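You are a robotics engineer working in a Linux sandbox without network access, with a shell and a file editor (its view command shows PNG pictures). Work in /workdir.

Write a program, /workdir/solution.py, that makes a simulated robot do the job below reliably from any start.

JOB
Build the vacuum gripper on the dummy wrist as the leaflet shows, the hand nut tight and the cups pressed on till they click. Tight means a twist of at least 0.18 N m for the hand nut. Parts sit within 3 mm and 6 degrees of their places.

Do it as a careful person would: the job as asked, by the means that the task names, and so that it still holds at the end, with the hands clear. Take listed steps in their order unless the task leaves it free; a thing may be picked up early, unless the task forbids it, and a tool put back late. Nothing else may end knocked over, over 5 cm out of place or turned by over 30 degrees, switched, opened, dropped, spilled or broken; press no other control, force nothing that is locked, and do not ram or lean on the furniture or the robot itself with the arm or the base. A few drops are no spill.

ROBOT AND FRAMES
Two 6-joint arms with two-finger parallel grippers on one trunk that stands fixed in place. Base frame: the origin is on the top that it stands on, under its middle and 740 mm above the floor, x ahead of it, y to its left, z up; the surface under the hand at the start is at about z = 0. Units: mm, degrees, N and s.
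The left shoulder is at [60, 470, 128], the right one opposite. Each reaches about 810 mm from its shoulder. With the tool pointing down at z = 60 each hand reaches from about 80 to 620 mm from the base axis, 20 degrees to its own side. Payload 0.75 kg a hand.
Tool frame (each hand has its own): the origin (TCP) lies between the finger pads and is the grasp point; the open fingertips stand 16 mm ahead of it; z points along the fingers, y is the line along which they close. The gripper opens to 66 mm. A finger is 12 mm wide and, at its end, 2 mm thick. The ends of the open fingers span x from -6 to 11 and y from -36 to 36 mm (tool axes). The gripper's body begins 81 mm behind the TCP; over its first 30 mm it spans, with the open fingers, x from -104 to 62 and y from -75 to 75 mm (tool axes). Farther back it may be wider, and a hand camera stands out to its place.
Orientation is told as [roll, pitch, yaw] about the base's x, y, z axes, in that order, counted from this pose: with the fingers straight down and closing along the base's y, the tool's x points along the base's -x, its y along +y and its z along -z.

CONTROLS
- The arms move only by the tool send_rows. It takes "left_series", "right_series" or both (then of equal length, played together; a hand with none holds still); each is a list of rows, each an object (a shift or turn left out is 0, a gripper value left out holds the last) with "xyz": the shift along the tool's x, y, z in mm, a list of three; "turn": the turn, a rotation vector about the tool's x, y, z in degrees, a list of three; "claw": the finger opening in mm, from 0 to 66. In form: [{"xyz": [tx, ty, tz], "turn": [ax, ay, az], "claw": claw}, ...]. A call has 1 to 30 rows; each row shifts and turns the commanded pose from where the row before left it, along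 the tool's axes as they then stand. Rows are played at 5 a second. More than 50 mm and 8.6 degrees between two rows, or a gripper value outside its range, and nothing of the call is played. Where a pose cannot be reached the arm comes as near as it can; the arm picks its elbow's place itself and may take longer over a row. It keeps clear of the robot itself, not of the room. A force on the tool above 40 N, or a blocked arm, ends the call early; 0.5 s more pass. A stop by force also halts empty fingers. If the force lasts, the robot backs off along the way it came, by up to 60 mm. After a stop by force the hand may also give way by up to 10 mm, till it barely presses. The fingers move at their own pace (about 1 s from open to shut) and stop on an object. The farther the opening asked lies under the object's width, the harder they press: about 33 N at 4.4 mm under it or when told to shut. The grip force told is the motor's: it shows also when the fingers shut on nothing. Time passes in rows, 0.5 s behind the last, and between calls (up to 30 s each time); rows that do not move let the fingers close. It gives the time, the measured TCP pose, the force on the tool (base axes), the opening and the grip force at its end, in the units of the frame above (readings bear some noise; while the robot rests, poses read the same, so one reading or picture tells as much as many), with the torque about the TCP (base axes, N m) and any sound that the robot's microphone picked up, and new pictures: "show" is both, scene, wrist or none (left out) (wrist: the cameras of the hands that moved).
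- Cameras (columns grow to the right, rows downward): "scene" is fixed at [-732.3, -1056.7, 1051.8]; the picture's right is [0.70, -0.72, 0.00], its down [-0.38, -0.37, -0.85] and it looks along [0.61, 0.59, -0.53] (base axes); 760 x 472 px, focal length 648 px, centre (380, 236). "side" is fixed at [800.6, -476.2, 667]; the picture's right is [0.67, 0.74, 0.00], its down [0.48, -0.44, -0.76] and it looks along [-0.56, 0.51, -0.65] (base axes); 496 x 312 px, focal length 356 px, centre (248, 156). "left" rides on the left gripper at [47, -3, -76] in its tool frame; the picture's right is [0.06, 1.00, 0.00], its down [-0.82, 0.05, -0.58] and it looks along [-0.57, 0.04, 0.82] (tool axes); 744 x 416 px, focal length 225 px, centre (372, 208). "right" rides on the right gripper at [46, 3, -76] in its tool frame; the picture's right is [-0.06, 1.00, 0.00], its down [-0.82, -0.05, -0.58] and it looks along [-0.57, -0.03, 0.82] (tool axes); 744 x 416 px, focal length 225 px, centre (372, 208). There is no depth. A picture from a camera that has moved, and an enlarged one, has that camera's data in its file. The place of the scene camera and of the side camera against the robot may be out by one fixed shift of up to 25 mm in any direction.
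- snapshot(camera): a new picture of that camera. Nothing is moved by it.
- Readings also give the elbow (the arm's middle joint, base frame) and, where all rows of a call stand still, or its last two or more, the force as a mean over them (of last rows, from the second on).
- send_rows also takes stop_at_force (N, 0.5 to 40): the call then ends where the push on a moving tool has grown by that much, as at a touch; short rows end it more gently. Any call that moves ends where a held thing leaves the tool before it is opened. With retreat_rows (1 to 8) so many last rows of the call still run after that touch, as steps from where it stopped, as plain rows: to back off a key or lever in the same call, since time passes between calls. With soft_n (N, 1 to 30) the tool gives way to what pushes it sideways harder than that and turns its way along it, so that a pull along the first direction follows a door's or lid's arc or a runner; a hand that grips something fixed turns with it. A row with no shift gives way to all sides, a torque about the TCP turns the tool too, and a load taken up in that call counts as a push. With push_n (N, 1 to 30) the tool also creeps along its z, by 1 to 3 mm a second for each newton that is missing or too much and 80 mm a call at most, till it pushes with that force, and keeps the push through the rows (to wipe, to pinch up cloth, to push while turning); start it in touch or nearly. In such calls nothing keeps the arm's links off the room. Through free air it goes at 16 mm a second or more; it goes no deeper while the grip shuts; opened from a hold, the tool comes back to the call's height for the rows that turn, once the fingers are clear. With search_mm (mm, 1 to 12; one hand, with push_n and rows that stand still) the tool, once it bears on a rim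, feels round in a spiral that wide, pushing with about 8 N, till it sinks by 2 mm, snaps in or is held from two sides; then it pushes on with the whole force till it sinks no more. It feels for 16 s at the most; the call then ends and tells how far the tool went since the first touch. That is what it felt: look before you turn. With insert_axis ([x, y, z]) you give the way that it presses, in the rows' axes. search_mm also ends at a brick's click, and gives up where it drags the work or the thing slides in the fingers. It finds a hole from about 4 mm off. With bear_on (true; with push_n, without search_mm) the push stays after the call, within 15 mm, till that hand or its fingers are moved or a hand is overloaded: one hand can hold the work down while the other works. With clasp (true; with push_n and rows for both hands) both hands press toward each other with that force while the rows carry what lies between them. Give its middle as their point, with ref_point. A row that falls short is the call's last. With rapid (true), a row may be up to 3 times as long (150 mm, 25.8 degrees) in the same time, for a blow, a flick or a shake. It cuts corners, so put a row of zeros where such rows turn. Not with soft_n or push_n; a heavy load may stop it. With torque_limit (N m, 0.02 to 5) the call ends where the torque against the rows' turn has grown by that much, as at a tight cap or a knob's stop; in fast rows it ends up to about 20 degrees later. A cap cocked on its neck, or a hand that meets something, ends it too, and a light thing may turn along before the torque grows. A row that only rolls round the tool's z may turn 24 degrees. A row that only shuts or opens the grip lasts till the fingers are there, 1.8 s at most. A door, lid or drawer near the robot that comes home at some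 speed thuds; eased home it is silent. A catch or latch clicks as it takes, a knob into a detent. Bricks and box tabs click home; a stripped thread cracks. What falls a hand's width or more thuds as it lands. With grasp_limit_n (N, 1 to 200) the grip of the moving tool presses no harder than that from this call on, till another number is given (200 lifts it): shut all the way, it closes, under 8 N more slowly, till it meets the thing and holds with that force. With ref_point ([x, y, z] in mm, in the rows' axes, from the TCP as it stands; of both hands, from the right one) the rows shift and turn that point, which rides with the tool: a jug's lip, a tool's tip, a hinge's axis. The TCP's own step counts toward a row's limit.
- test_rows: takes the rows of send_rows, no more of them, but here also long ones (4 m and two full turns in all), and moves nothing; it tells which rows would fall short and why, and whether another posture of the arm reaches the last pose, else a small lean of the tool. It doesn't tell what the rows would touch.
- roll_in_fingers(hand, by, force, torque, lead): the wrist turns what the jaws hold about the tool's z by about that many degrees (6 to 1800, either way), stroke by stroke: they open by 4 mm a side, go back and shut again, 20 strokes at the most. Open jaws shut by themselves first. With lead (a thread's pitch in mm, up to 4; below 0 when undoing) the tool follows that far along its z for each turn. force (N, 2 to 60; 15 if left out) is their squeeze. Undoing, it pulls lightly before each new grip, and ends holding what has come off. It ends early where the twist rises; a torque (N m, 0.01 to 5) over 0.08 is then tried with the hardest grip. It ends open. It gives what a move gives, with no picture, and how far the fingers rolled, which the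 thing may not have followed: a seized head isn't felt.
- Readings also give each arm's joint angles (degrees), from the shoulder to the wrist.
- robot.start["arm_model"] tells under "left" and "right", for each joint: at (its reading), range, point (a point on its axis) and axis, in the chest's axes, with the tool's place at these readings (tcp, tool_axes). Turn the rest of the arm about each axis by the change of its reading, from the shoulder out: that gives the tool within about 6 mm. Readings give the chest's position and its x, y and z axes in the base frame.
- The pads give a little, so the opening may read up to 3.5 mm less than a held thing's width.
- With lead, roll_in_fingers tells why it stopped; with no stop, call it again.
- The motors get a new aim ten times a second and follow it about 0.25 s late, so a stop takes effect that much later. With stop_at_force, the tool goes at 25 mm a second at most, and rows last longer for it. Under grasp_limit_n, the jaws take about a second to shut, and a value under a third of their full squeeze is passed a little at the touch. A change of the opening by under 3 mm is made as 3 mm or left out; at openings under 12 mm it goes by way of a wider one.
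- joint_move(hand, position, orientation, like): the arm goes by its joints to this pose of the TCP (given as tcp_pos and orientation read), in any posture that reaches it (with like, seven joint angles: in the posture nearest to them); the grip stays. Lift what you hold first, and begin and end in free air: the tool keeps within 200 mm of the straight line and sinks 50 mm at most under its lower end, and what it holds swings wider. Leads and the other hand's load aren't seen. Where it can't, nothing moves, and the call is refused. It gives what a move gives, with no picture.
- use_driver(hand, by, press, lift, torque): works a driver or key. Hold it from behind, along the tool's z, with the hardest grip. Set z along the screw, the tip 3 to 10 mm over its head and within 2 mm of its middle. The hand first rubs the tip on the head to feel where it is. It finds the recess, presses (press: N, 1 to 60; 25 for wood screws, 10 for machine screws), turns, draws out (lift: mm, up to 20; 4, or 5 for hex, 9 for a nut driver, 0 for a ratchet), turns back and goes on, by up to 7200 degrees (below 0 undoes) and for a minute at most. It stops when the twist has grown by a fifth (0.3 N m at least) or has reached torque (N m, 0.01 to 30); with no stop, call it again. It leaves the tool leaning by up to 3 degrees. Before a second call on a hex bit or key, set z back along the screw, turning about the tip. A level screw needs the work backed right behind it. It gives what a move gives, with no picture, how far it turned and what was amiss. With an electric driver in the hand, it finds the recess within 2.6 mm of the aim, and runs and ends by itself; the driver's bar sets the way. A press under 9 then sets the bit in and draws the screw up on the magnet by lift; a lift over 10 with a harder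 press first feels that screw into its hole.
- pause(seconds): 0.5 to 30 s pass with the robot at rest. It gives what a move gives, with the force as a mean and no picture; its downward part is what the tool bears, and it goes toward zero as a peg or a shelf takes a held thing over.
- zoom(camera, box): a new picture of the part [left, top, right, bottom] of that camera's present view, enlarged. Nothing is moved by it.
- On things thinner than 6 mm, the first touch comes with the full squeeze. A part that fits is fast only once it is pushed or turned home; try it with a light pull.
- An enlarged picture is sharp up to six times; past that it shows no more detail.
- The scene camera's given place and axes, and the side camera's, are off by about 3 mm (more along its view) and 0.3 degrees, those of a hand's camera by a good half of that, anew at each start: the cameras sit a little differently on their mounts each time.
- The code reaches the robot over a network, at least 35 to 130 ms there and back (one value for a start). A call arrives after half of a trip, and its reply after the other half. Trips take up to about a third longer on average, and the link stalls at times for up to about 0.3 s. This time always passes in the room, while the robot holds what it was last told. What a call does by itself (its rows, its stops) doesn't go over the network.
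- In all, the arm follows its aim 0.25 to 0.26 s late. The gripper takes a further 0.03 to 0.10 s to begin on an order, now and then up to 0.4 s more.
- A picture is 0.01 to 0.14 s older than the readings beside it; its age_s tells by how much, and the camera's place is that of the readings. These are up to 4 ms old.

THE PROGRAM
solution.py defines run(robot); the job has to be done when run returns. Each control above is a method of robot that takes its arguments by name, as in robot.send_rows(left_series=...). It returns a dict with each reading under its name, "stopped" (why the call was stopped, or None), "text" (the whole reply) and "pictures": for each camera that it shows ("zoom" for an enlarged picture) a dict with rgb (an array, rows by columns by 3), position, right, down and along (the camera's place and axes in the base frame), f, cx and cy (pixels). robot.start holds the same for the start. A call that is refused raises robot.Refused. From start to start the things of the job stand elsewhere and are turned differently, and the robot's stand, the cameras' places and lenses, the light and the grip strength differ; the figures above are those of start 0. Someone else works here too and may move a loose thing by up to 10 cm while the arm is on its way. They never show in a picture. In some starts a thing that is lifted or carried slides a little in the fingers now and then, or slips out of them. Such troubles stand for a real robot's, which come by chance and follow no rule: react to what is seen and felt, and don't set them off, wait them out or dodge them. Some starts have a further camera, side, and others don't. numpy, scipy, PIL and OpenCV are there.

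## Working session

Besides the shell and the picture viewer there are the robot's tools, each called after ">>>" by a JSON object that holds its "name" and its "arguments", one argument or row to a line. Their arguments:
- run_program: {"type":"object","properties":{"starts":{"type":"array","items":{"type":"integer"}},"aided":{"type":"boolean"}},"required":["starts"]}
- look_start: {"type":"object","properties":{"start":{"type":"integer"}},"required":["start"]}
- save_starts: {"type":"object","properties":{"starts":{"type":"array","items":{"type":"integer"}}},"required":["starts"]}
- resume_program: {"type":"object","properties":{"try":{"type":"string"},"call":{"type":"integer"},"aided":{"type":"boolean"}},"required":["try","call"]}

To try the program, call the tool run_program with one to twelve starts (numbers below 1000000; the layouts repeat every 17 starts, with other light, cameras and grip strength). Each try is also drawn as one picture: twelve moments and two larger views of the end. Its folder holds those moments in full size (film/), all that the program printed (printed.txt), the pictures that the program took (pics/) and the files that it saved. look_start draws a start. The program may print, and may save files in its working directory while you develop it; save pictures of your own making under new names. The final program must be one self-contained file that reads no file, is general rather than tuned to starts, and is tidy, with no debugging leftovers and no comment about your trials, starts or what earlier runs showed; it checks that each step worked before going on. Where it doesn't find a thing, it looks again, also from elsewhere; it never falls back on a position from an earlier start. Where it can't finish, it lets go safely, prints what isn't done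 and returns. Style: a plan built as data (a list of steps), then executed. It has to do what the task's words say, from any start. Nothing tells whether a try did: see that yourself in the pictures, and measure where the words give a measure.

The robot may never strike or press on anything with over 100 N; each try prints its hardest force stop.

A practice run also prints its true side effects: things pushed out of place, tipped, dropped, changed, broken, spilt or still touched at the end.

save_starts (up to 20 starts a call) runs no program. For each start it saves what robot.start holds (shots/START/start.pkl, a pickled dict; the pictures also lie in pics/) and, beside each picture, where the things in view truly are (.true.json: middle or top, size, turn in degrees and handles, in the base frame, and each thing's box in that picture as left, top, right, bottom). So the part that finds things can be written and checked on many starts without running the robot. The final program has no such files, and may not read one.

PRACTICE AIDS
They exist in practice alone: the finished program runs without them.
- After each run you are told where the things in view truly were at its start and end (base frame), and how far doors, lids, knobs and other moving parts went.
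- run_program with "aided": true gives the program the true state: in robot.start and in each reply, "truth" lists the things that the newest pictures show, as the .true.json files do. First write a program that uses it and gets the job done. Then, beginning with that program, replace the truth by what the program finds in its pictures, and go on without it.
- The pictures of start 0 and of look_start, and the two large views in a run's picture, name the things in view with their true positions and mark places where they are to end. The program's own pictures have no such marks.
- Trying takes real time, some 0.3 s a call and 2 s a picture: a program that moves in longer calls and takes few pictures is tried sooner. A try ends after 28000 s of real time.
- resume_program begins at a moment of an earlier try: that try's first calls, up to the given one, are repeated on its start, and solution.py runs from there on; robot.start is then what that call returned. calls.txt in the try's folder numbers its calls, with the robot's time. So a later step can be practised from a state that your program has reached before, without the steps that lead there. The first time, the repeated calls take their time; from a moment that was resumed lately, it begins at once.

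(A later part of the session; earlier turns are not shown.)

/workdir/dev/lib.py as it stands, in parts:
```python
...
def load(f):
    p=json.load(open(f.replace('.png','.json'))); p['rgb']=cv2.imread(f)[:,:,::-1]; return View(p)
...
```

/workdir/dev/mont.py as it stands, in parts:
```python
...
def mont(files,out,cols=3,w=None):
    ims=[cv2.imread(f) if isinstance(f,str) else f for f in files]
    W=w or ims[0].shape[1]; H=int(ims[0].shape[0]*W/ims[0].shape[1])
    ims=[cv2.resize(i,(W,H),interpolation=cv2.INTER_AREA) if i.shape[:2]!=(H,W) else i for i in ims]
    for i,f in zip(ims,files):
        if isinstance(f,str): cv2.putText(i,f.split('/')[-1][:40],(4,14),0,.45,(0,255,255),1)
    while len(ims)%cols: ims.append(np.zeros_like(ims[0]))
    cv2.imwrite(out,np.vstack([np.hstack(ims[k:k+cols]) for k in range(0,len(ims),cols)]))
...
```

View /workdir/pics/m.png

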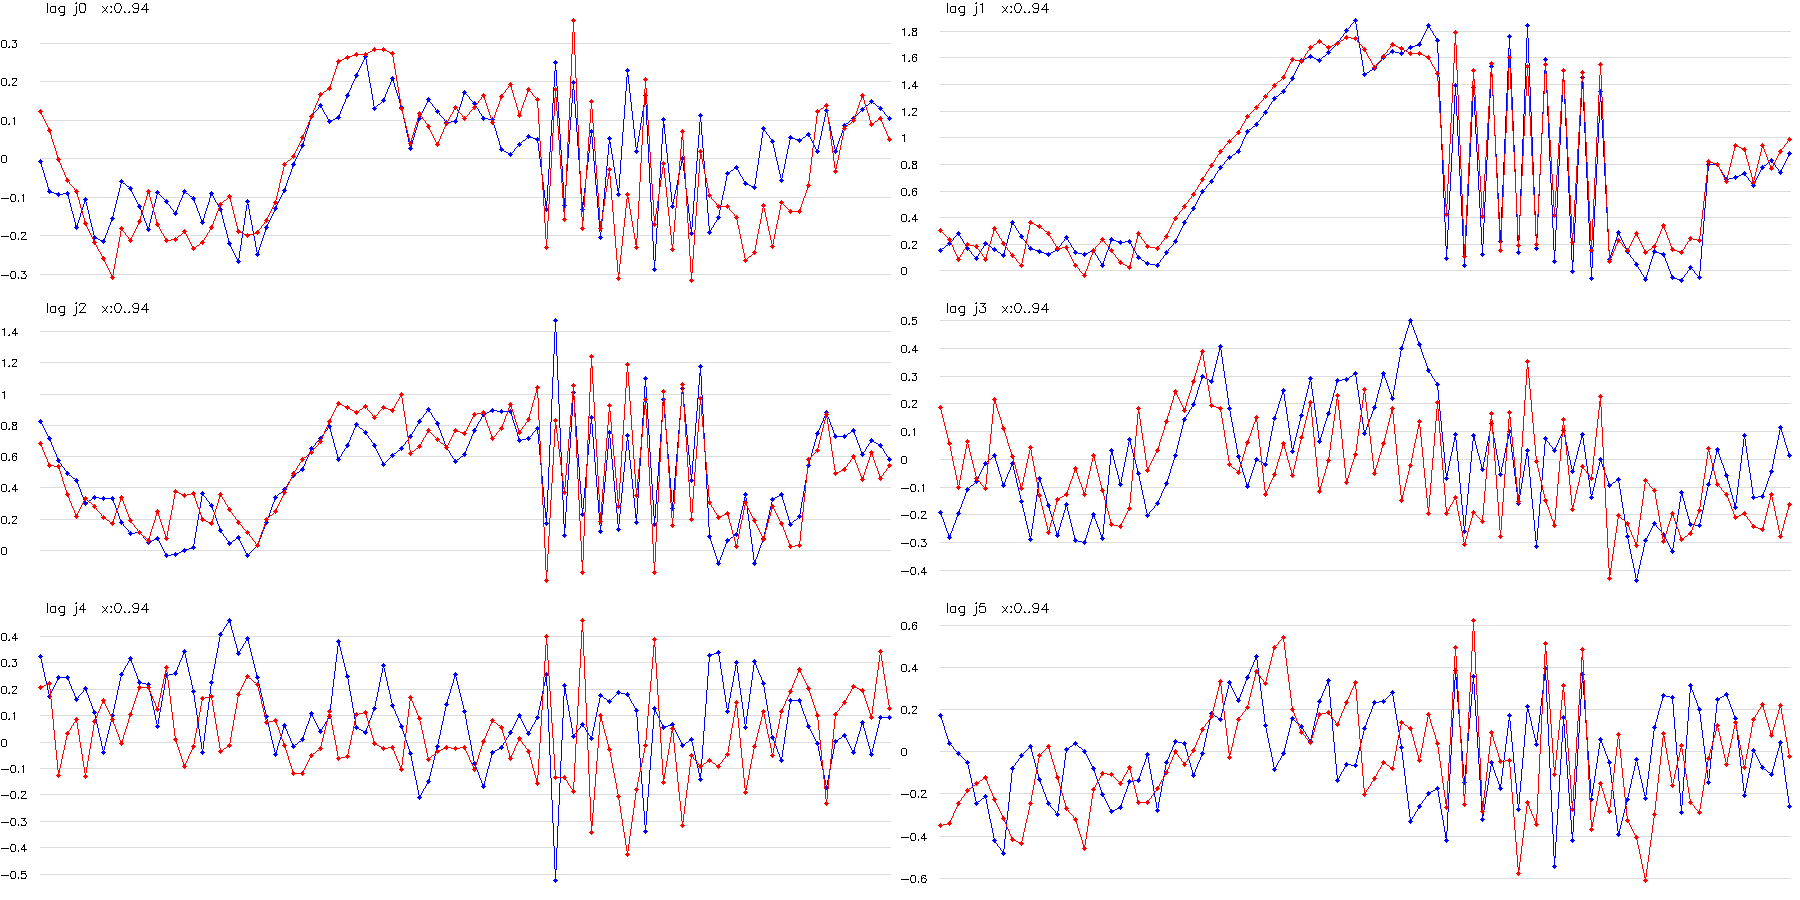

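```bash
cd /workdir; ls; ls dev runs; cat dev/build.sh; cat dev/p1_geom.py
```

```text
__pycache__
dev
pics
runs
shots
solution.py
start0
dev:
build.sh
cal.py
k.py
lib.py
mont.py
p1_geom.py
p2_vision.py
plot.py
t1.py
t2.py
t3.py
x1.py
x2.py
x3.py
x4.py

runs:
002_start16
003_start16
004_start0
005_start0
006_start12
006_start2
006_start3
006_start5
007_start0
007_start12
007_start7
008_start0
008_start12
009_start6
010_start6
#!/bin/bash
# usage: build.sh [extra files]  -> solution.py
cd /workdir; cat dev/p[0-9]_*.py "$@" > solution.py; python3 -m py_compile solution.py && wc -l solution.py
import itertools
import math

import cv2
import numpy as np
from scipy.spatial.transform import Rotation

# ---------------------------------------------------------------- poses (4 x 4, mm)

UP = np.array([0.0, 0.0, 1.0])
TOOL_DOWN = np.diag([-1.0, 1.0, -1.0])


def unit(v):
    return np.asarray(v, float) / max(np.linalg.norm(v), 1e-12)


def pose(rot=None, at=(0, 0, 0)):
    T = np.eye(4)
    if rot is not None:
        T[:3, :3] = rot
    T[:3, 3] = at
    return T


def shift(x=0.0, y=0.0, z=0.0):
    return pose(None, (x, y, z))


def rotation(vector_deg):
    return cv2.Rodrigues(np.radians(np.asarray(vector_deg, float)))[0]


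def turn(x=0.0, y=0.0, z=0.0):
    return pose(rotation((x, y, z)))


def rotvec(rot):
    return Rotation.from_matrix(rot[:3, :3]).as_rotvec(degrees=True)


def inv(T):
    return pose(T[:3, :3].T, -T[:3, :3].T @ T[:3, 3])


def apply(T, points):
    return np.asarray(points, float) @ T[:3, :3].T + T[:3, 3]


def standing(x, y, yaw=0.0, z=0.0):
    return shift(x, y, z) @ turn(z=yaw)


def yaw_of(T):
    return math.degrees(math.atan2(T[1, 0], T[0, 0]))


def angle_between(a, b):
    return math.degrees(math.atan2(np.linalg.norm(np.cross(a, b)), np.dot(a, b)))


def swing(a, b):
    """The smallest rotation that takes direction a to direction b."""
    axis = np.cross(a, b)
    if np.linalg.norm(axis) < 1e-9:
        axis = np.cross(a, (1, 0, 0) if abs(unit(a)[0]) < 0.9 else (0, 1, 0))
    return rotation(unit(axis) * angle_between(a, b))


def wrap(deg, period=360.0):
    return (deg + period / 2) % period - period / 2


def blend(A, B, s):
    rot = A[:3, :3] @ rotation(s * rotvec(A[:3, :3].T @ B[:3, :3]))
    return pose(rot, (1 - s) * A[:3, 3] + s * B[:3, 3])


def apart(A, B):
    """Distance (mm) and angle (degrees) between two poses."""
    return (float(np.linalg.norm(A[:3, 3] - B[:3, 3])),
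            float(np.linalg.norm(rotvec(A[:3, :3].T @ B[:3, :3]))))


# ---------------------------------------------------------------- arm kinematics

SHOULDER = {"left": np.array([60.0, 470.0, 128.0]), "right": np.array([60.0, -470.0, 128.0])}
UPPER_ARM, ELBOW_BEND, FOREARM, TOOL_LENGTH = 305.85, 11.22, 300.0, 199.8
JOINT_RANGE = np.array([[-175, 175], [-104, 70], [2, 178], [-175, 175], [-105, 126], [-175, 175]], float)
JOINT_SIGN = {"left": np.array([-1.0, 1, 1, -1, 1, -1]), "right": np.ones(6)}


def rot_y(deg):
    c, s = math.cos(math.radians(deg)), math.sin(math.radians(deg))
    return np.array([[c, 0, s], [0, 1, 0], [-s, 0, c]])


def rot_z(deg):
    c, s = math.cos(math.radians(deg)), math.sin(math.radians(deg))
    return np.array([[c, -s, 0], [s, c, 0], [0, 0, 1]])


def links(side, q):
    """Elbow, wrist centre and tool pose at the joint angles q."""
    waist = rot_z(q[0])
    elbow = SHOULDER[side] + waist @ rot_y(q[1] + ELBOW_BEND)[:, 2] * UPPER_ARM
    fore = waist @ rot_y(q[1] + q[2])
    wrist = elbow + fore[:, 2] * FOREARM
    rot = fore @ rot_z(q[3]) @ rot_y(q[4]) @ rot_z(q[5])
    return elbow, wrist, pose(rot, wrist + rot[:, 2] * TOOL_LENGTH)


def forward(side, q):
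    return links(side, q)[2]


def inverse(side, T):
    """Joint angles (elbow up, wrist bent forward) for a tool pose, or None."""
    x, y, z = T[:3, 3] - T[:3, 2] * TOOL_LENGTH - SHOULDER[side]
    out = math.hypot(x, y)
    cosine = (out * out + z * z - UPPER_ARM ** 2 - FOREARM ** 2) / (2 * UPPER_ARM * FOREARM)
    if abs(cosine) >= 1:
        return None
    bend = math.acos(cosine)
    lean = math.atan2(out, z) - math.atan2(FOREARM * math.sin(bend), UPPER_ARM + FOREARM * cosine)
    q = [math.degrees(math.atan2(y, x)), math.degrees(lean) - ELBOW_BEND, math.degrees(bend) + ELBOW_BEND]
    W = (rot_z(q[0]) @ rot_y(q[1] + q[2])).T @ T[:3, :3]
    wrist = [math.atan2(W[1, 2], W[0, 2]), math.acos(min(1.0, max(-1.0, W[2, 2]))), math.atan2(W[2, 1], -W[2, 0])]
    return np.array(q + [math.degrees(a) for a in wrist])
```

```bash
cd /workdir; cat dev/p2_vision.py; cat dev/lib.py; cat dev/cal.py
```

```text
# ---------------------------------------------------------------- shapes

class Shape:
    """A part as boxes and upright cone sections, with the edges that a camera sees on it."""

    def __init__(self, middle=0.0, step=2.0, coarse=1.0):
        self.middle, self.step, self.coarse = middle, step, coarse
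        self.boxes, self.cones, self.lines, self.rings, self.limbs = [], [], [], [], []

    def box(self, length, width, z0, z1, x=0.0, y=0.0, edges=True, foot=True):
        lo, hi = np.array([x - length / 2, y - width / 2, z0]), np.array([x + length / 2, y + width / 2, z1])
        self.boxes.append((lo, hi))
        corners = [np.where(k, hi, lo) for k in itertools.product((0, 1), repeat=3)]
        for a, b in itertools.combinations(corners, 2):
            if edges and np.count_nonzero(a != b) == 1 and (foot or max(a[2], b[2]) > z0):
                self.lines.append((a, b))
        return self

    def cone(self, z0, z1, r0, r1=None, x=0.0, y=0.0, rims=(1, 1), limbs=True):
        r1 = r0 if r1 is None else r1
        self.cones.append((x, y, z0, z1, r0, r1))
        if limbs:
            self.limbs.append(self.cones[-1])
        self.rings += [(x, y, z, r) for z, r, on in ((z0, r0, rims[0]), (z1, r1, rims[1])) if on]
        return self

    def ring(self, z, r, x=0.0, y=0.0):
        self.rings.append((x, y, z, r))
        return self

    def outline(self, eye, step):
        """Points on the edges and limbs as seen from eye, and the edges' directions there."""
        lines = list(self.lines)
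        for x, y, z0, z1, r0, r1 in self.limbs:
            slope = (r1 - r0) / (z1 - z0)
            cosine = (r0 + slope * (eye[2] - z0)) / max(math.hypot(eye[0] - x, eye[1] - y), 1e-6)
            for side in (-1, 1) if abs(cosine) < 1 else ():
                a = math.atan2(eye[1] - y, eye[0] - x) + side * math.acos(cosine)
                lines.append(tuple(np.array([x + r * math.cos(a), y + r * math.sin(a), z])
                                   for z, r in ((z0, r0), (z1, r1))))
        points, tangents = [], []
        for a, b in lines:
            n = max(1, round(math.dist(a, b) / step))
            points.append(a + (b - a) * ((np.arange(n) + 0.5) / n)[:, None])
            tangents.append(np.tile(unit(b - a), (n, 1)))
        for x, y, z, r in self.rings:
            n = max(10, round(2 * math.pi * r / step))
            a = (np.arange(n) + 0.5) * 2 * math.pi / n
            points.append(np.c_[x + r * np.cos(a), y + r * np.sin(a), np.full(n, z)])
            tangents.append(np.c_[-np.sin(a), np.cos(a), np.zeros(n)])
        return np.vstack(points), np.vstack(tangents)

    def hides(self, points, eye, grow=-0.12):
        """Whether the line of sight from eye to each point passes through the shape."""
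        ray = eye - points
        ray = np.where(np.abs(ray) < 1e-9, 1e-9, ray)
        hit = np.zeros(len(points), bool)
        for lo, hi in self.boxes:
            a, b = (lo - grow - points) / ray, (hi + grow - points) / ray
            hit |= np.maximum(np.minimum(a, b).max(1), 0) < np.minimum(np.maximum(a, b).min(1), 1)
        for x, y, z0, z1, r0, r1 in self.cones:
            a, b = (z0 - grow - points[:, 2]) / ray[:, 2], (z1 + grow - points[:, 2]) / ray[:, 2]
            t0, t1 = np.maximum(np.minimum(a, b), 0), np.minimum(np.maximum(a, b), 1)
            slope = (r1 - r0) / (z1 - z0)
            dx, dy = points[:, 0] - x, points[:, 1] - y
            r, dr = r0 + grow * math.hypot(1, slope) + slope * (points[:, 2] - z0), slope * ray[:, 2]
            A = ray[:, 0] ** 2 + ray[:, 1] ** 2 - dr ** 2
            B = dx * ray[:, 0] + dy * ray[:, 1] - r * dr
            C = dx ** 2 + dy ** 2 - r ** 2
            vertex = np.clip(-B / np.where(np.abs(A) < 1e-9, 1e-9, A), t0, np.maximum(t0, t1))
            hit |= (t0 < t1) & (np.min([(A * t + 2 * B) * t + C for t in (t0, t1, vertex)], axis=0) < 0)
        return hit


# ---------------------------------------------------------------- pictures

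class View:
    """A picture with its camera; T is the camera's pose as the robot reads it."""

    def __init__(self, picture):
        self.rgb = np.ascontiguousarray(picture["rgb"], np.uint8)
        self.h, self.w = self.rgb.shape[:2]
        self.f, self.centre = picture["f"], np.array([picture["cx"], picture["cy"]]) - 0.5
        u, _, vt = np.linalg.svd(np.array([picture[k] for k in ("right", "down", "along")], float).T)
        self.T = pose(u @ vt, picture["position"])
        self.smooth = cv2.GaussianBlur(self.rgb.astype(np.float32), (0, 0), 0.8)
        r, g, b = np.moveaxis(np.log(self.smooth + 30.0), 2, 0)
        self.tone = np.dstack([(r + g + b) / 3, 1.3 * (r - g), 1.3 * (g - b)])

    def project(self, points):
        """Pixels of points given in the camera's frame."""
        return self.centre + self.f * points[..., :2] / np.maximum(points[..., 2:], 1.0)

    def rays(self, pixels):
        flat = (np.asarray(pixels, float) - self.centre) / self.f
        return np.concatenate([flat, np.ones(flat.shape[:-1] + (1,))], axis=-1)

    def inside(self, pixels, margin=2):
        return ((pixels >= margin) & (pixels <= (self.w - 1 - margin, self.h - 1 - margin))).all(-1)

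    def sample(self, image, pixels):
        grid = pixels.astype(np.float32)
        return cv2.remap(image, grid[..., 0], grid[..., 1], cv2.INTER_LINEAR, borderMode=cv2.BORDER_REPLICATE)

    def nearest_edges(self, pixels, normals, reach):
        """Offset along each normal to the likeliest edge within reach, and that edge's contrast."""
        step = max(0.7, reach / 14)
        s = np.arange(-math.ceil(reach / step) - 2, math.ceil(reach / step) + 3) * step
        across = pixels[:, None] + s[None, :, None] * normals[:, None]
        along = (normals[:, ::-1] * (1, -1))[:, None] * 1.5
        slopes = []
        for image in (self.tone, self.smooth):
            profile = sum(self.sample(image, across + k * along) for k in (-1, 0, 1)) / 3
            slopes.append(np.linalg.norm(profile[:, 2:] - profile[:, :-2], axis=2) / (2 * step))
        contrast, s = slopes[0][:, 1:-1], s[2:-2]
        before, here, after = slopes[1][:, :-2], slopes[1][:, 1:-1], slopes[1][:, 2:]
        merit = np.where((here >= before) & (here > after), np.minimum(contrast, 0.05 + 0.3 * contrast), 0)
        pick = np.arange(len(pixels)), (merit * np.exp(-(s / reach) ** 2 * 1.2)).argmax(1)
        a, b, c = before[pick], here[pick], after[pick]
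        fine = np.clip(0.5 * (a - c) / np.minimum(a - 2 * b + c, -1e-9), -0.5, 0.5)
        return s[pick[1]] + fine * step, np.where(merit[pick] > 0, contrast[pick], 0)


# ---------------------------------------------------------------- fitting shapes to pictures

def seen_edges(view, shape, X, others, step):
    """A shape's visible edge points in the base frame, with their pixels and normals in the picture."""
    eye = view.T[:3, 3]
    own_eye = apply(inv(X), eye)
    local, tangents = shape.outline(own_eye, step)
    points = apply(X, local)
    to_camera = inv(view.T)
    near = apply(to_camera, points)
    keep = (near[:, 2] > 15) & view.inside(view.project(near), 3)
    keep[keep] = ~shape.hides(local[keep], own_eye)
    for other, Y in others:
        back = inv(Y)
        keep[keep] = ~other.hides(apply(back, points[keep]), apply(back, eye), 0.5)
    pixels = view.project(near[keep])
    ahead = view.project(near[keep] + 0.1 * tangents[keep] @ (to_camera @ X)[:3, :3].T) - pixels
    normals = ahead[:, ::-1] * (-1, 1) / np.maximum(np.linalg.norm(ahead, axis=1, keepdims=True), 1e-9)
    return points[keep], pixels, normals


def edge_equations(view, shape, X, others, frame, reach):
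    """For each edge point: how its pixel moves with the pose (in frame), its offset (mm) and contrast."""
    points, pixels, normals = seen_edges(view, shape, X, others, shape.step)
    if len(points) == 0:
        return np.zeros((0, 6)), np.zeros(0), np.zeros(0)
    near = apply(inv(view.T), points)
    scale = view.f / np.median(near[:, 2])
    offset, contrast = view.nearest_edges(pixels, normals, max(reach * scale, 2.0))
    by_near = np.c_[normals, -(normals * near[:, :2]).sum(1) / near[:, 2]] * (view.f / near[:, 2:] / scale)
    by_shift = by_near @ (view.T[:3, :3].T @ frame[:3, :3])
    by_turn = np.cross(apply(inv(frame), points), by_shift) * (math.pi / 180)
    return np.c_[by_shift, by_turn], offset / scale, contrast


class Fit:
    """A fitted pose, the share of its edge points that lie on edges of the picture, and its uncertainty."""

    def __init__(self, X, support=0.0, count=0, sigma=None):
        self.X, self.support, self.count, self.sigma = X, support, count, sigma


def refine(views, shape, X, spread, others=(), frame=None, reaches=(4, 3, 2, 1.4, 1, 0.7, 0.5), prior=None):
    """Move the shape till its edges lie on the pictures' edges.

    spread: how far (3 x mm, 3 x degrees, in frame) it may be from the prior pose, X if none is given.
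    """
    prior = X if prior is None else prior
    frame = prior @ shift(z=shape.middle) if frame is None else frame
    stiffness = np.diag(1.0 / np.square(np.asarray(spread, float)))
    grain = max(np.linalg.norm(X[:3, 3] - v.T[:3, 3]) / v.f for v in views)
    for reach in reaches:
        J, offset, contrast = (np.concatenate(a) for a in
                               zip(*(edge_equations(v, shape, X, others, frame, reach) for v in views)))
        if len(offset) < 10:
            return Fit(X, sigma=np.asarray(spread, float))
        moved = inv(frame) @ X @ inv(prior) @ frame
        so_far = np.r_[moved[:3, 3], rotvec(moved)]
        trust = np.clip((contrast - 0.006) / 0.03, 0, 1) * min(1.0, 60 / len(offset))
        change = np.zeros(6)
        for width in np.maximum(reach * np.array([1, 0.6, 0.35, 0.25, 0.2]), 0.6 * grain):
            weight = trust / (1 + ((offset - J @ change) / width) ** 2) ** 2 / width ** 2
            normal = J.T @ (J * weight[:, None]) + stiffness
            change = np.linalg.solve(normal, J.T @ (weight * offset) - stiffness @ so_far)
        X = frame @ pose(rotation(change[3:]), change[:3]) @ inv(frame) @ X
    on_edge = (np.abs(offset - J @ change) < max(0.3, 1.0 * grain)) & (contrast > 0.008)
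    return Fit(X, float(on_edge.mean()), len(offset), np.sqrt(np.diag(np.linalg.inv(normal))))


def align(view, shape, guesses, reach, others=(), keep=3):
    """Slide each guessed pose over the picture by up to reach (mm); the best matches, best first."""
    eye = view.T[:3, 3]
    depth = max(apply(inv(view.T), apply(guesses[0], (0, 0, shape.middle)))[2], 40.0)
    shrink = min(1.0, depth / view.f / shape.coarse)
    tone = cv2.resize(view.tone, None, fx=shrink, fy=shrink, interpolation=cv2.INTER_AREA)
    gx, gy = cv2.Sobel(tone, cv2.CV_32F, 1, 0, scale=0.125), cv2.Sobel(tone, cv2.CV_32F, 0, 1, scale=0.125)
    xx, xy, yy = (gx * gx).sum(2), (gx * gy).sum(2), (gy * gy).sum(2)
    size = np.sqrt(xx + yy) + 1e-6
    R = max(1, math.ceil(reach * view.f * shrink / depth))
    maps = []
    for a in np.arange(12) * math.pi / 12:
        agree = ((xx - yy) * math.cos(2 * a) + 2 * xy * math.sin(2 * a)) / size ** 2
        strength = np.clip(2 * agree - 1, 0, 1) * size ** 2 / (size ** 2 + 0.03 ** 2)
        maps.append(np.pad(cv2.GaussianBlur(strength.astype(np.float32), (0, 0), 1.0), R + 1))
    found = []
    for X in guesses:
        _, pixels, normals = seen_edges(view, shape, X, others, 1.5 * shape.step)
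        bins = np.round(np.arctan2(normals[:, 1], normals[:, 0]) * 12 / math.pi).astype(int) % 12
        score = np.zeros((2 * R + 1, 2 * R + 1), np.float32)
        for (u, v), b in zip(np.round((pixels + 0.5) * shrink + 0.5).astype(int), bins):
            score += maps[b][v:v + 2 * R + 1, u:u + 2 * R + 1]
        middle = apply(inv(view.T), apply(X, (0, 0, shape.middle)))
        for _ in range(2):
            v, u = np.unravel_index(score.argmax(), score.shape)
            to = view.rays(view.project(middle) + (np.array([u, v]) - R) / shrink)
            about_eye = pose(view.T[:3, :3] @ swing(middle, to) @ view.T[:3, :3].T)
            found.append((float(score[v, u]) / (len(pixels) + 15), shift(*eye) @ about_eye @ shift(*-eye) @ X))
            score[max(v - 4, 0):v + 5, max(u - 4, 0):u + 5] = 0
    return [X for _, X in sorted(found, key=lambda f: -f[0])[:keep]]


def locate(view, shape, guesses, reach, spread, others=(), keep=3):
    """The best fit of the shape near any of the guessed poses."""
    fits = [refine([view], shape, X, spread, others) for X in align(view, shape, guesses, reach, others, keep)]
    return max(fits, key=lambda f: f.support * f.count / (f.count + 15))
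import glob,json,pickle,os,sys
for _f in sorted(glob.glob('/workdir/dev/p[0-9]_*.py')): exec(compile(open(_f).read(),_f,'exec'))
np.set_printoptions(precision=2,suppress=True,linewidth=170)
def load(f):
    p=json.load(open(f.replace('.png','.json'))); p['rgb']=cv2.imread(f)[:,:,::-1]; return View(p)
def draw(view,items,scale=1,step=1.0,img=None):
    "items: (shape, T_cam_obj)"
    if img is None: img=cv2.resize(view.rgb[:,:,::-1],None,fx=scale,fy=scale,interpolation=cv2.INTER_CUBIC).copy()
    for sh,T in items:
        P,_=sh.outline(inv(T)[:3,3],step); C=apply(T,P); ok=C[:,2]>5
        for s2,T2 in items: ok&=~s2.hides(apply(inv(T2),C),inv(T2)[:3,3])
        for u,v in (view.project(C[ok])+.5)*scale-.5:
            if abs(u)<1e4 and abs(v)<1e4: cv2.circle(img,(int(u*16),int(v*16)),10,(255,0,255),-1,cv2.LINE_AA,4)
    return img
from dev.mont import mont
from dev.lib import *
def wrist(p):
    s=Shape(25,2.5,1.0)
    s.box(p['L'],p['W'],0,p['H'],foot=False)
    s.cone(p['H'],p['f0'],p['rp'],rims=(0,0))
    s.cone(p['f0'],p['f1'],p['rf'],rims=(1,1))
    for x in(-1,1):
        s.cone(p['f1'],p['pt']-p['pc'],p['pr'],x=x*p['px'],rims=(0,0)).cone(p['pt']-p['pc'],p['pt'],p['pr'],p['pr2'],x=x*p['px'],rims=(0,1),limbs=False)
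        for y in(-1,1): s.ring(p['sz'],p['sr'],x*p['sx'],y*p['sy'])
    s.cone(p['f1'],p['st']-p['sc'],p['str'],rims=(0,0)).cone(p['st']-p['sc'],p['st'],p['str'],p['str2'],rims=(0,1),limbs=False)
    return s
def adapter(p):
    s=Shape(8,2.0).box(p['L'],p['W'],0,p['H']).ring(p['H'],p['r0'])
    for x in(-1,1): s.ring(p['H'],p['r1'],x*p['px'])
    return s
def manifold(p):
    s=Shape(11,2.5).box(p['L'],p['W'],0,p['H']).ring(p['H'],p['r0'])
    for x in(-1,1): s.ring(p['H'],p['r1'],x*p['px']).ring(p['H'],p['r2'],x*p['x2']).ring(p['H'],p['r2'],x*p['x3'])
    return s
def strip(p):
    s=Shape(4,2.5).box(p['L'],p['W'],0,p['H']).ring(p['H'],p['r0'])
    for x in(-1,1): s.ring(p['H'],p['r2'],x*p['x2']).ring(p['H'],p['r2'],x*p['x3'])
    return s
def stem(p):
    s=Shape(25,1.0,0.5)
    s.cone(0,p['z1'],p['r0'],rims=(1,0)).cone(p['z1'],p['z2'],p['rf']).cone(p['z2'],p['z3'],p['rs'],rims=(0,0)).cone(p['z3'],p['z3b'],p['rs'],p['rs2'],rims=(0,1),limbs=False)
    s.cone(p['z3b'],p['z4'],p['rt'],rims=(0,0)).cone(p['z4'],p['H'],p['rt'],p['rt2'],rims=(0,1),limbs=False).ring(p['H'],p['rh'])
    s.ring(p['o0'],p['r0']).ring(p['o1'],p['r0'])
    return s
def nut(p):
    return Shape(9,1.2,.6).cone(0,p['z1'],p['rb'],rims=(1,0)).cone(p['z1'],p['z2'],p['R']).cone(p['z2'],p['H'],p['R'],p['rh'],rims=(0,1),limbs=False)
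def cup(p):
    s=Shape(12,1.2,.6).cone(0,p['z1'],p['rn'],rims=(1,0)).cone(p['z1'],p['z2'],p['rn'],p['rb'],rims=(0,1)).cone(p['z2'],p['z3'],p['rb'],p['rw'],rims=(0,0),limbs=False)
    return s.cone(p['z3'],p['H'],p['rw'],p['R'],rims=(0,1),limbs=False)
P0=dict(
 wrist=dict(L=109.5,W=89.5,H=7.5,f0=32.8,f1=42,rp=25,rf=31.5,pt=69,pc=1.5,pr=3,pr2=2,px=19,sz=10,sr=3.8,sx=45.5,sy=35.5,st=100,sc=1.5,str=4,str2=3),
 adapter=dict(L=58,W=50,H=16,r0=4.6,r1=3.6,px=19),
 manifold=dict(L=200,W=36,H=22,r0=4.6,r1=3.6,px=19,r2=6.4,x2=47,x3=87),
 strip=dict(L=200,W=26,H=8,r0=5,r2=6.2,x2=47,x3=87),
 stem=dict(r0=6,z1=12,z2=15,rf=9,z3=41,z3b=42,rs=5,rs2=4,rt=3.5,z4=49.5,rt2=2.5,rh=1.5,H=51,o0=4,o1=6),
 nut=dict(z1=5,rb=9,z2=17,R=14,H=18,rh=4.3),
 cup=dict(z1=8,rn=7.5,z2=13,rb=13,z3=18,rw=8,H=24,R=15))
NAMES={'wrist adapter':'adapter','vacuum manifold':'manifold','cup stem':'stem','clamp strip':'strip','hand nut':'nut','suction cup':'cup'}
def residuals(view,sh,X,reach):
    pts,px,n=seen_edges(view,sh,X,(),sh.step); sc=view.f/np.median(apply(inv(view.T),pts)[:,2])
    off,c=view.nearest_edges(px,n,max(2,reach*sc)); return px+off[:,None]*n,n,c,sc,px
def calibrate(name,obs,free,p,iters=((1.5,),(1,),(.7,),(.5,),(.4,),(.4,))):
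    from scipy.spatial import cKDTree
    mk=globals()[name]
    for (reach,) in iters:
        N=np.eye(len(free))*.3; g=np.zeros(len(free)); sh=mk(p)
        for o in obs:
            v=o['v']; o['fit']=refine([v],sh,o['X'],[20,20,20,3,3,10] if o.get('hand') else [20,20,20,.3,.3,10],reaches=(reach,reach)); X=o['X']=o['fit'].X
            J,off,c=edge_equations(v,sh,X,(),X,reach); pts,px,n=seen_edges(v,sh,X,(),sh.step); sc=v.f/np.median(apply(inv(v.T),pts)[:,2])
            eye=apply(inv(X),v.T[:3,3]); L0=sh.outline(eye,sh.step)[0]; idx=cKDTree(apply(X,L0)).query(pts)[1]
            D=[]
            for k in free:
                for e in(1e-3,-1e-3,1e-5):
                    L1=mk({**p,k:p[k]+e}).outline(eye,sh.step)[0]
                    if len(L1)==len(L0): break
                D.append(((v.project(apply(inv(v.T)@X,L1[idx]))-px)*n).sum(1)/e/sc)
            D=np.array(D).T; w=np.clip((c-.006)/.03,0,1)/(1+(off/(reach*.4))**2)**2*min(1,sc/5)**2
            A=J.T@(J*w[:,None])+np.diag([1e-6]*3+([1e-4]*3 if o.get('hand') else [.3,.3,1e-4])); B=J.T@(D*w[:,None]); Ai=np.linalg.inv(A)
            N+=D.T@(D*w[:,None])-B.T@Ai@B; g+=D.T@(w*off)-B.T@Ai@(J.T@(w*off))
        d=np.linalg.solve(N,g)
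        for k,x in zip(free,d): p[k]+=float(np.clip(x,-1.5,1.5))
    print(name,{k:round(p[k],2) for k in p}); print('  sd',dict(zip(free,np.round(.15*np.sqrt(np.diag(np.linalg.inv(N))),2).tolist())))
    print('  support',[round(o['fit'].support,2) for o in obs]); return p
def crop(o,sh,size=380):
    v=o['v']; pts,px,n=seen_edges(v,sh,o['X'],(),1); c=(px.max(0)+px.min(0))/2; r=(px.max(0)-px.min(0)).max()/2*1.15+3
    k=size/(2*r); img=draw(v,[(sh,inv(v.T)@o['X'])],k,step=sh.step)
    return cv2.getRectSubPix(img,(size,size),tuple(map(float,c*k)))
def truth_of(run):
    import ast; return ast.literal_eval(open(run+'/printed.txt').readline())
def gather(name):
    obs=[]; sh=globals()[name](P0[name])
    def add(v,X,hand,reach):
        c=apply(inv(v.T),apply(X,(0,0,sh.middle)))
        if c[2]<30 or not v.inside(v.project(c),15): return
        gs=[X@turn(z=a) for a in((-3,0,3) if name in('wrist','adapter','manifold','strip') else (0,))]
        if hand: gs=[shift(z=dz)@g for g in gs for dz in(-6,0,6,12)]
        f=locate(v,sh,gs,reach,[15,15,15,3,3,6] if hand else [8,8,8,.3,.3,5]); obs.append(dict(v=v,X=f.X,X0=X,hand=hand,fit=f))
    def poses(T):
        if name=='wrist':
            h=[t for t in T if t['name']=='stem holder'][0]['centre']; return [standing(h[0]-50,h[1]+225,90)]
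        return [standing(*t['centre'][:2],t['yaw'],t['foot_top_z'][0]) for t in T if NAMES.get(t['name'])==name]
    for run in sorted(glob.glob('runs/006_*')):
        T=truth_of(run)
        for f in sorted(glob.glob(run+'/pics/*zoom.png')):
            v=load(f)
            for X in poses(T): add(v,X,False,10)
    for run in sorted(glob.glob('runs/008_*')):
        W,T,LOG=pickle.load(open(run+'/log.pkl','rb'))
        for l in LOG:
            if NAMES.get(l['tag'],l['tag'])!=name: continue
            v=View(l['pic']); X=min(poses(T),key=lambda X:np.linalg.norm(X[:2,3]-l['cmd'][:2,3])); n=len(obs); add(v,X,True,22)
            if len(obs)>n: obs[-1].update(log=l,run=run)
    return obs
if __name__=='__main__':
    name=sys.argv[1]; fixed=sys.argv[2].split(','); p=dict(P0[name]); obs=gather(name)
    print([round(o['fit'].support,2) for o in obs])
    th=float(sys.argv[3]); use=[o for o in obs if o['fit'].support>th]
    p=calibrate(name,use,[k for k in p if k not in fixed],p); sh=globals()[name](p)
    sel=use[::max(1,len(use)//12)][:15]
    mont([crop(o,sh) for o in sel],f'pics/cal_{name}.png',5)
```

```bash
cd /workdir; cat dev/x3.py; cat dev/mont.py; cat dev/plot.py; cat dev/t2.py
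```

```text
import pickle
LOG=[]
def to_ori(T): return list(Rotation.from_matrix(T[:3,:3]@TOOL_DOWN).as_euler('xyz',degrees=True))
def read_pose(r,h): return pose(Rotation.from_euler('xyz',r[h+'_orientation'],degrees=True).as_matrix()@TOOL_DOWN,r[h+'_tcp_pos'])
class A:
    def __init__(s,robot,h,T):
        s.robot,s.h=robot,h; s.r=robot.joint_move(hand=h,position=list(T[:3,3]),orientation=to_ori(T)); s.cmd=T
    def go(s,T,claw=None):
        q0,q1=inverse(s.h,s.cmd),inverse(s.h,T)
        if q1 is None or (q1<JOINT_RANGE[:,0]).any() or (q1>JOINT_RANGE[:,1]).any(): return False
        d,a=apart(s.cmd,T); n=max(1,int(max(d/35,a/6,np.abs(q1-q0).max()/6))+1)
        while True:
            Ts=[forward(s.h,q0+(q1-q0)*i/n) for i in range(n+1)]
            if all(apart(a,b)[0]<45 and apart(a,b)[1]<8 for a,b in zip(Ts,Ts[1:])): break
            n+=1
        rows=[];prev=s.cmd
        for i in range(1,n+1):
            N=forward(s.h,q0+(q1-q0)*i/n); D=inv(prev)@N; prev=N
            rows.append({'xyz':[float(x) for x in D[:3,3]],'turn':[float(x) for x in rotvec(D)]})
        if claw is not None: rows[-1]['claw']=claw; rows+= [{}]*4
        for k in range(0,len(rows),30): s.r=s.robot.send_rows(**{s.h+'_series':rows[k:k+30]})
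        s.cmd=T
        if s.r['stopped']: print('stopped',s.r['stopped'])
        return True
    def zoom(s,X,k,tag):
        T=read_pose(s.r,s.h)@CAM[s.h]; c=apply(inv(T),X); u,v=np.array([372,208])+225.2*c[:2]/c[2]
        w,h=744/k,416/k; l=min(max(u-w/2,0),744-w); t=min(max(v-h/2,0),416-h)
        p=s.robot.zoom(camera=s.h,box=[l,t,l+w,t+h])['pictures']['zoom'] if k>1 else s.robot.snapshot(camera=s.h)['pictures'][s.h]
        LOG.append(dict(tag=tag,h=s.h,cmd=s.cmd,r={k:v for k,v in s.r.items() if k not in('pictures','text')},pic=p))
CAM={}
def hand(x,y,z,yaw,tilt=0): return standing(x,y,yaw,z)@turn(y=-tilt)@pose(TOOL_DOWN)
def run(robot):
    S=robot.start
    for h in('left','right'): CAM[h]=inv(read_pose(S,h))@View(S['pictures'][h]).T
    T=S['truth']; hold=[t for t in T if t['name']=='stem holder'][0]['centre']
    W=np.array([hold[0]-50,hold[1]+225,60.])
    L=A(robot,'left',hand(250,500,300,0)); R=A(robot,'right',hand(250,-500,300,0))
    for a,sg in((R,1),(L,-1)):
        for yaw,tilt,z in[(0,0,170),(60,0,170),(120,0,170),(180,0,170),(60,20,150),(90,30,150),(60,40,140),(30,20,150),(60,0,250)]:
            if a.go(hand(W[0],W[1],z,sg*yaw,tilt)): a.zoom(W,2,'wrist')
        for d in [(3,0,0),(0,0,0),(0,3,0),(0,0,0),(0,0,-15)]:
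            if a.go(shift(*d)@hand(W[0],W[1]-sg*10,160,sg*60,20)): a.zoom(W,2,'wrist')
        a.go(hand(250,-sg*500,300,0))
        for g in (66,40,20,10,0):
            a.go(hand(250,-sg*500,150,0),claw=g); a.zoom(apply(read_pose(a.r,a.h),[0,0,0]),1,'finger'); a.zoom(apply(read_pose(a.r,a.h),[0,0,0]),3,'finger3')
        a.go(hand(250,-sg*500,300,0),claw=66)
        done=set()
        for t in T:
            if t['name'] in('leaflet','strip rest','stem holder') or t['name'] in done: continue
            c=np.array(t['centre']); d=c[:2]-SHOULDER[a.h][:2]
            if not 250<np.linalg.norm(d)<540 or c[0]>400 or c[0]<130: continue
            done.add(t['name']); az=math.degrees(math.atan2(d[1],d[0])); big=t['size'][0]>100
            a.go(hand(c[0],c[1],200,az))
            for yaw,tilt,z in[(0,0,100),(0,40,100)]:
                if a.go(hand(c[0]+(20*math.cos(math.radians(az)) if tilt else 0),c[1]+(20*math.sin(math.radians(az)) if tilt else 0),z-(0 if big else 25),az+yaw,tilt)): a.zoom(c,1.3 if big else 2.5,t['name'])
            a.go(hand(c[0],c[1],200,az))
        a.go(hand(250,-sg*500,300,0))
    pickle.dump((W,T,LOG),open('log.pkl','wb'))
import sys,cv2,numpy as np
def mont(files,out,cols=3,w=None):
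    ims=[cv2.imread(f) if isinstance(f,str) else f for f in files]
    W=w or ims[0].shape[1]; H=int(ims[0].shape[0]*W/ims[0].shape[1])
    ims=[cv2.resize(i,(W,H),interpolation=cv2.INTER_AREA) if i.shape[:2]!=(H,W) else i for i in ims]
    for i,f in zip(ims,files):
        if isinstance(f,str): cv2.putText(i,f.split('/')[-1][:40],(4,14),0,.45,(0,255,255),1)
    while len(ims)%cols: ims.append(np.zeros_like(ims[0]))
    cv2.imwrite(out,np.vstack([np.hstack(ims[k:k+cols]) for k in range(0,len(ims),cols)]))
if __name__=='__main__':
    mont(sys.argv[4:],sys.argv[1],int(sys.argv[2]),int(sys.argv[3]) or None)
import numpy as np,cv2
def plot(series,w=600,h=280,title=''):
    "series: list of (x,y,colour,line)"
    im=np.full((h,w,3),255,np.uint8)
    X=np.concatenate([np.asarray(s[0],float) for s in series]);Y=np.concatenate([np.asarray(s[1],float) for s in series])
    x0,x1,y0,y1=np.nanmin(X),np.nanmax(X)+1e-9,np.nanmin(Y),np.nanmax(Y)+1e-9
    f=lambda x,y:(int(40+(x-x0)/(x1-x0)*(w-50)),int(h-20-(y-y0)/(y1-y0)*(h-40)))
    st=10**np.floor(np.log10((y1-y0)/2)); st=st*2 if (y1-y0)/st>10 else st
    for y in np.arange(np.ceil(y0/st)*st,y1,st):
        cv2.line(im,f(x0,y),f(x1,y),(220,220,220)); cv2.putText(im,f'{y:.3g}' if abs(y)>1e-9 else '0',(0,f(x0,y)[1]+4),0,.35,(0,0,0))
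    cv2.putText(im,f'{title}  x:{x0:.3g}..{x1:.3g}',(45,12),0,.45,(0,0,0))
    for x,y,c,l in series:
        p=[f(a,b) for a,b in zip(x,y) if np.isfinite(b)]
        for q in p: cv2.circle(im,q,2,c,-1)
        if l: cv2.polylines(im,[np.array(p)],False,c)
    return im
from dev.cal import *
P0['wrist'].update({'L': 109.75, 'W': 89.72, 'H': 7.7, 'f0': 33, 'rp': 25.1,'sz': 10.6, 'sr': 4.0, 'sx': 45.2, 'sy': 35.1,'str': 3.85})
def read_pose(r,h): return pose(Rotation.from_euler('xyz',r[h+'_orientation'],degrees=True).as_matrix()@TOOL_DOWN,r[h+'_tcp_pos'])
obs=[o for o in gather('wrist') if o['hand']]
for o in obs:
    l=o['log']; h=l['h']; Tr=read_pose(l['r'],h); E=o['X0']@inv(o['X']); Tt=E@Tr
    qr,qt,qc=inverse(h,Tr),inverse(h,Tt),inverse(h,l['cmd'])
    if qt is None: qt=qr*np.nan
    print(o['run'][-2:],h[0],'q',np.round(qr).astype(int),'dp',(Tt-Tr)[:3,3].round(1),'dr',rotvec(E).round(1),'dq',(qt-qr).round(1),'lag',(qr-qc).round(1))
print(np.delete(l['r'][h+'_joint angles'],2)*JOINT_SIGN[h],qr, inv(Tr)@o['v'].T)
```

```bash
cd /workdir; python3 dev/mont.py pics/s0.png 2 760 start0/pics/000_scene.png start0/pics/000_side.png start0/pics/000_left.png start0/pics/000_right.png; cat > /tmp/f.py <<'E'
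from dev.lib import *
W,T,LOG=pickle.load(open('runs/008_start0/log.pkl','rb'))
ims=[np.ascontiguousarray(l['pic']['rgb'][:,:,::-1]) for l in LOG if l['tag'] in('finger',)]
print(len(ims),[ (l['h'],l['r'][l['h']+'_finger_gap']) for l in LOG if l['tag']=='finger'])
mont([ims[0],ims[1],ims[2],ims[4]],'pics/fing.png',2)
E
PYTHONPATH=. python3 /tmp/f.py
```

```text
Traceback (most recent call last):
  File "/tmp/f.py", line 1, in <module>
    from dev.lib import *
  File "/workdir/dev/lib.py", line 2, in <module>
    for _f in sorted(glob.glob('/workdir/dev/p[0-9]_*.py')): exec(compile(open(_f).read(),_f,'exec'))
                                                             ~~~~^^^^^^^^^^^^^^^^^^^^^^^^^^^^^^^^^^^^
  File "/workdir/dev/p1_geom.py", line 4, in <module>
    import cv2
ModuleNotFoundError: No module named 'cv2'
```

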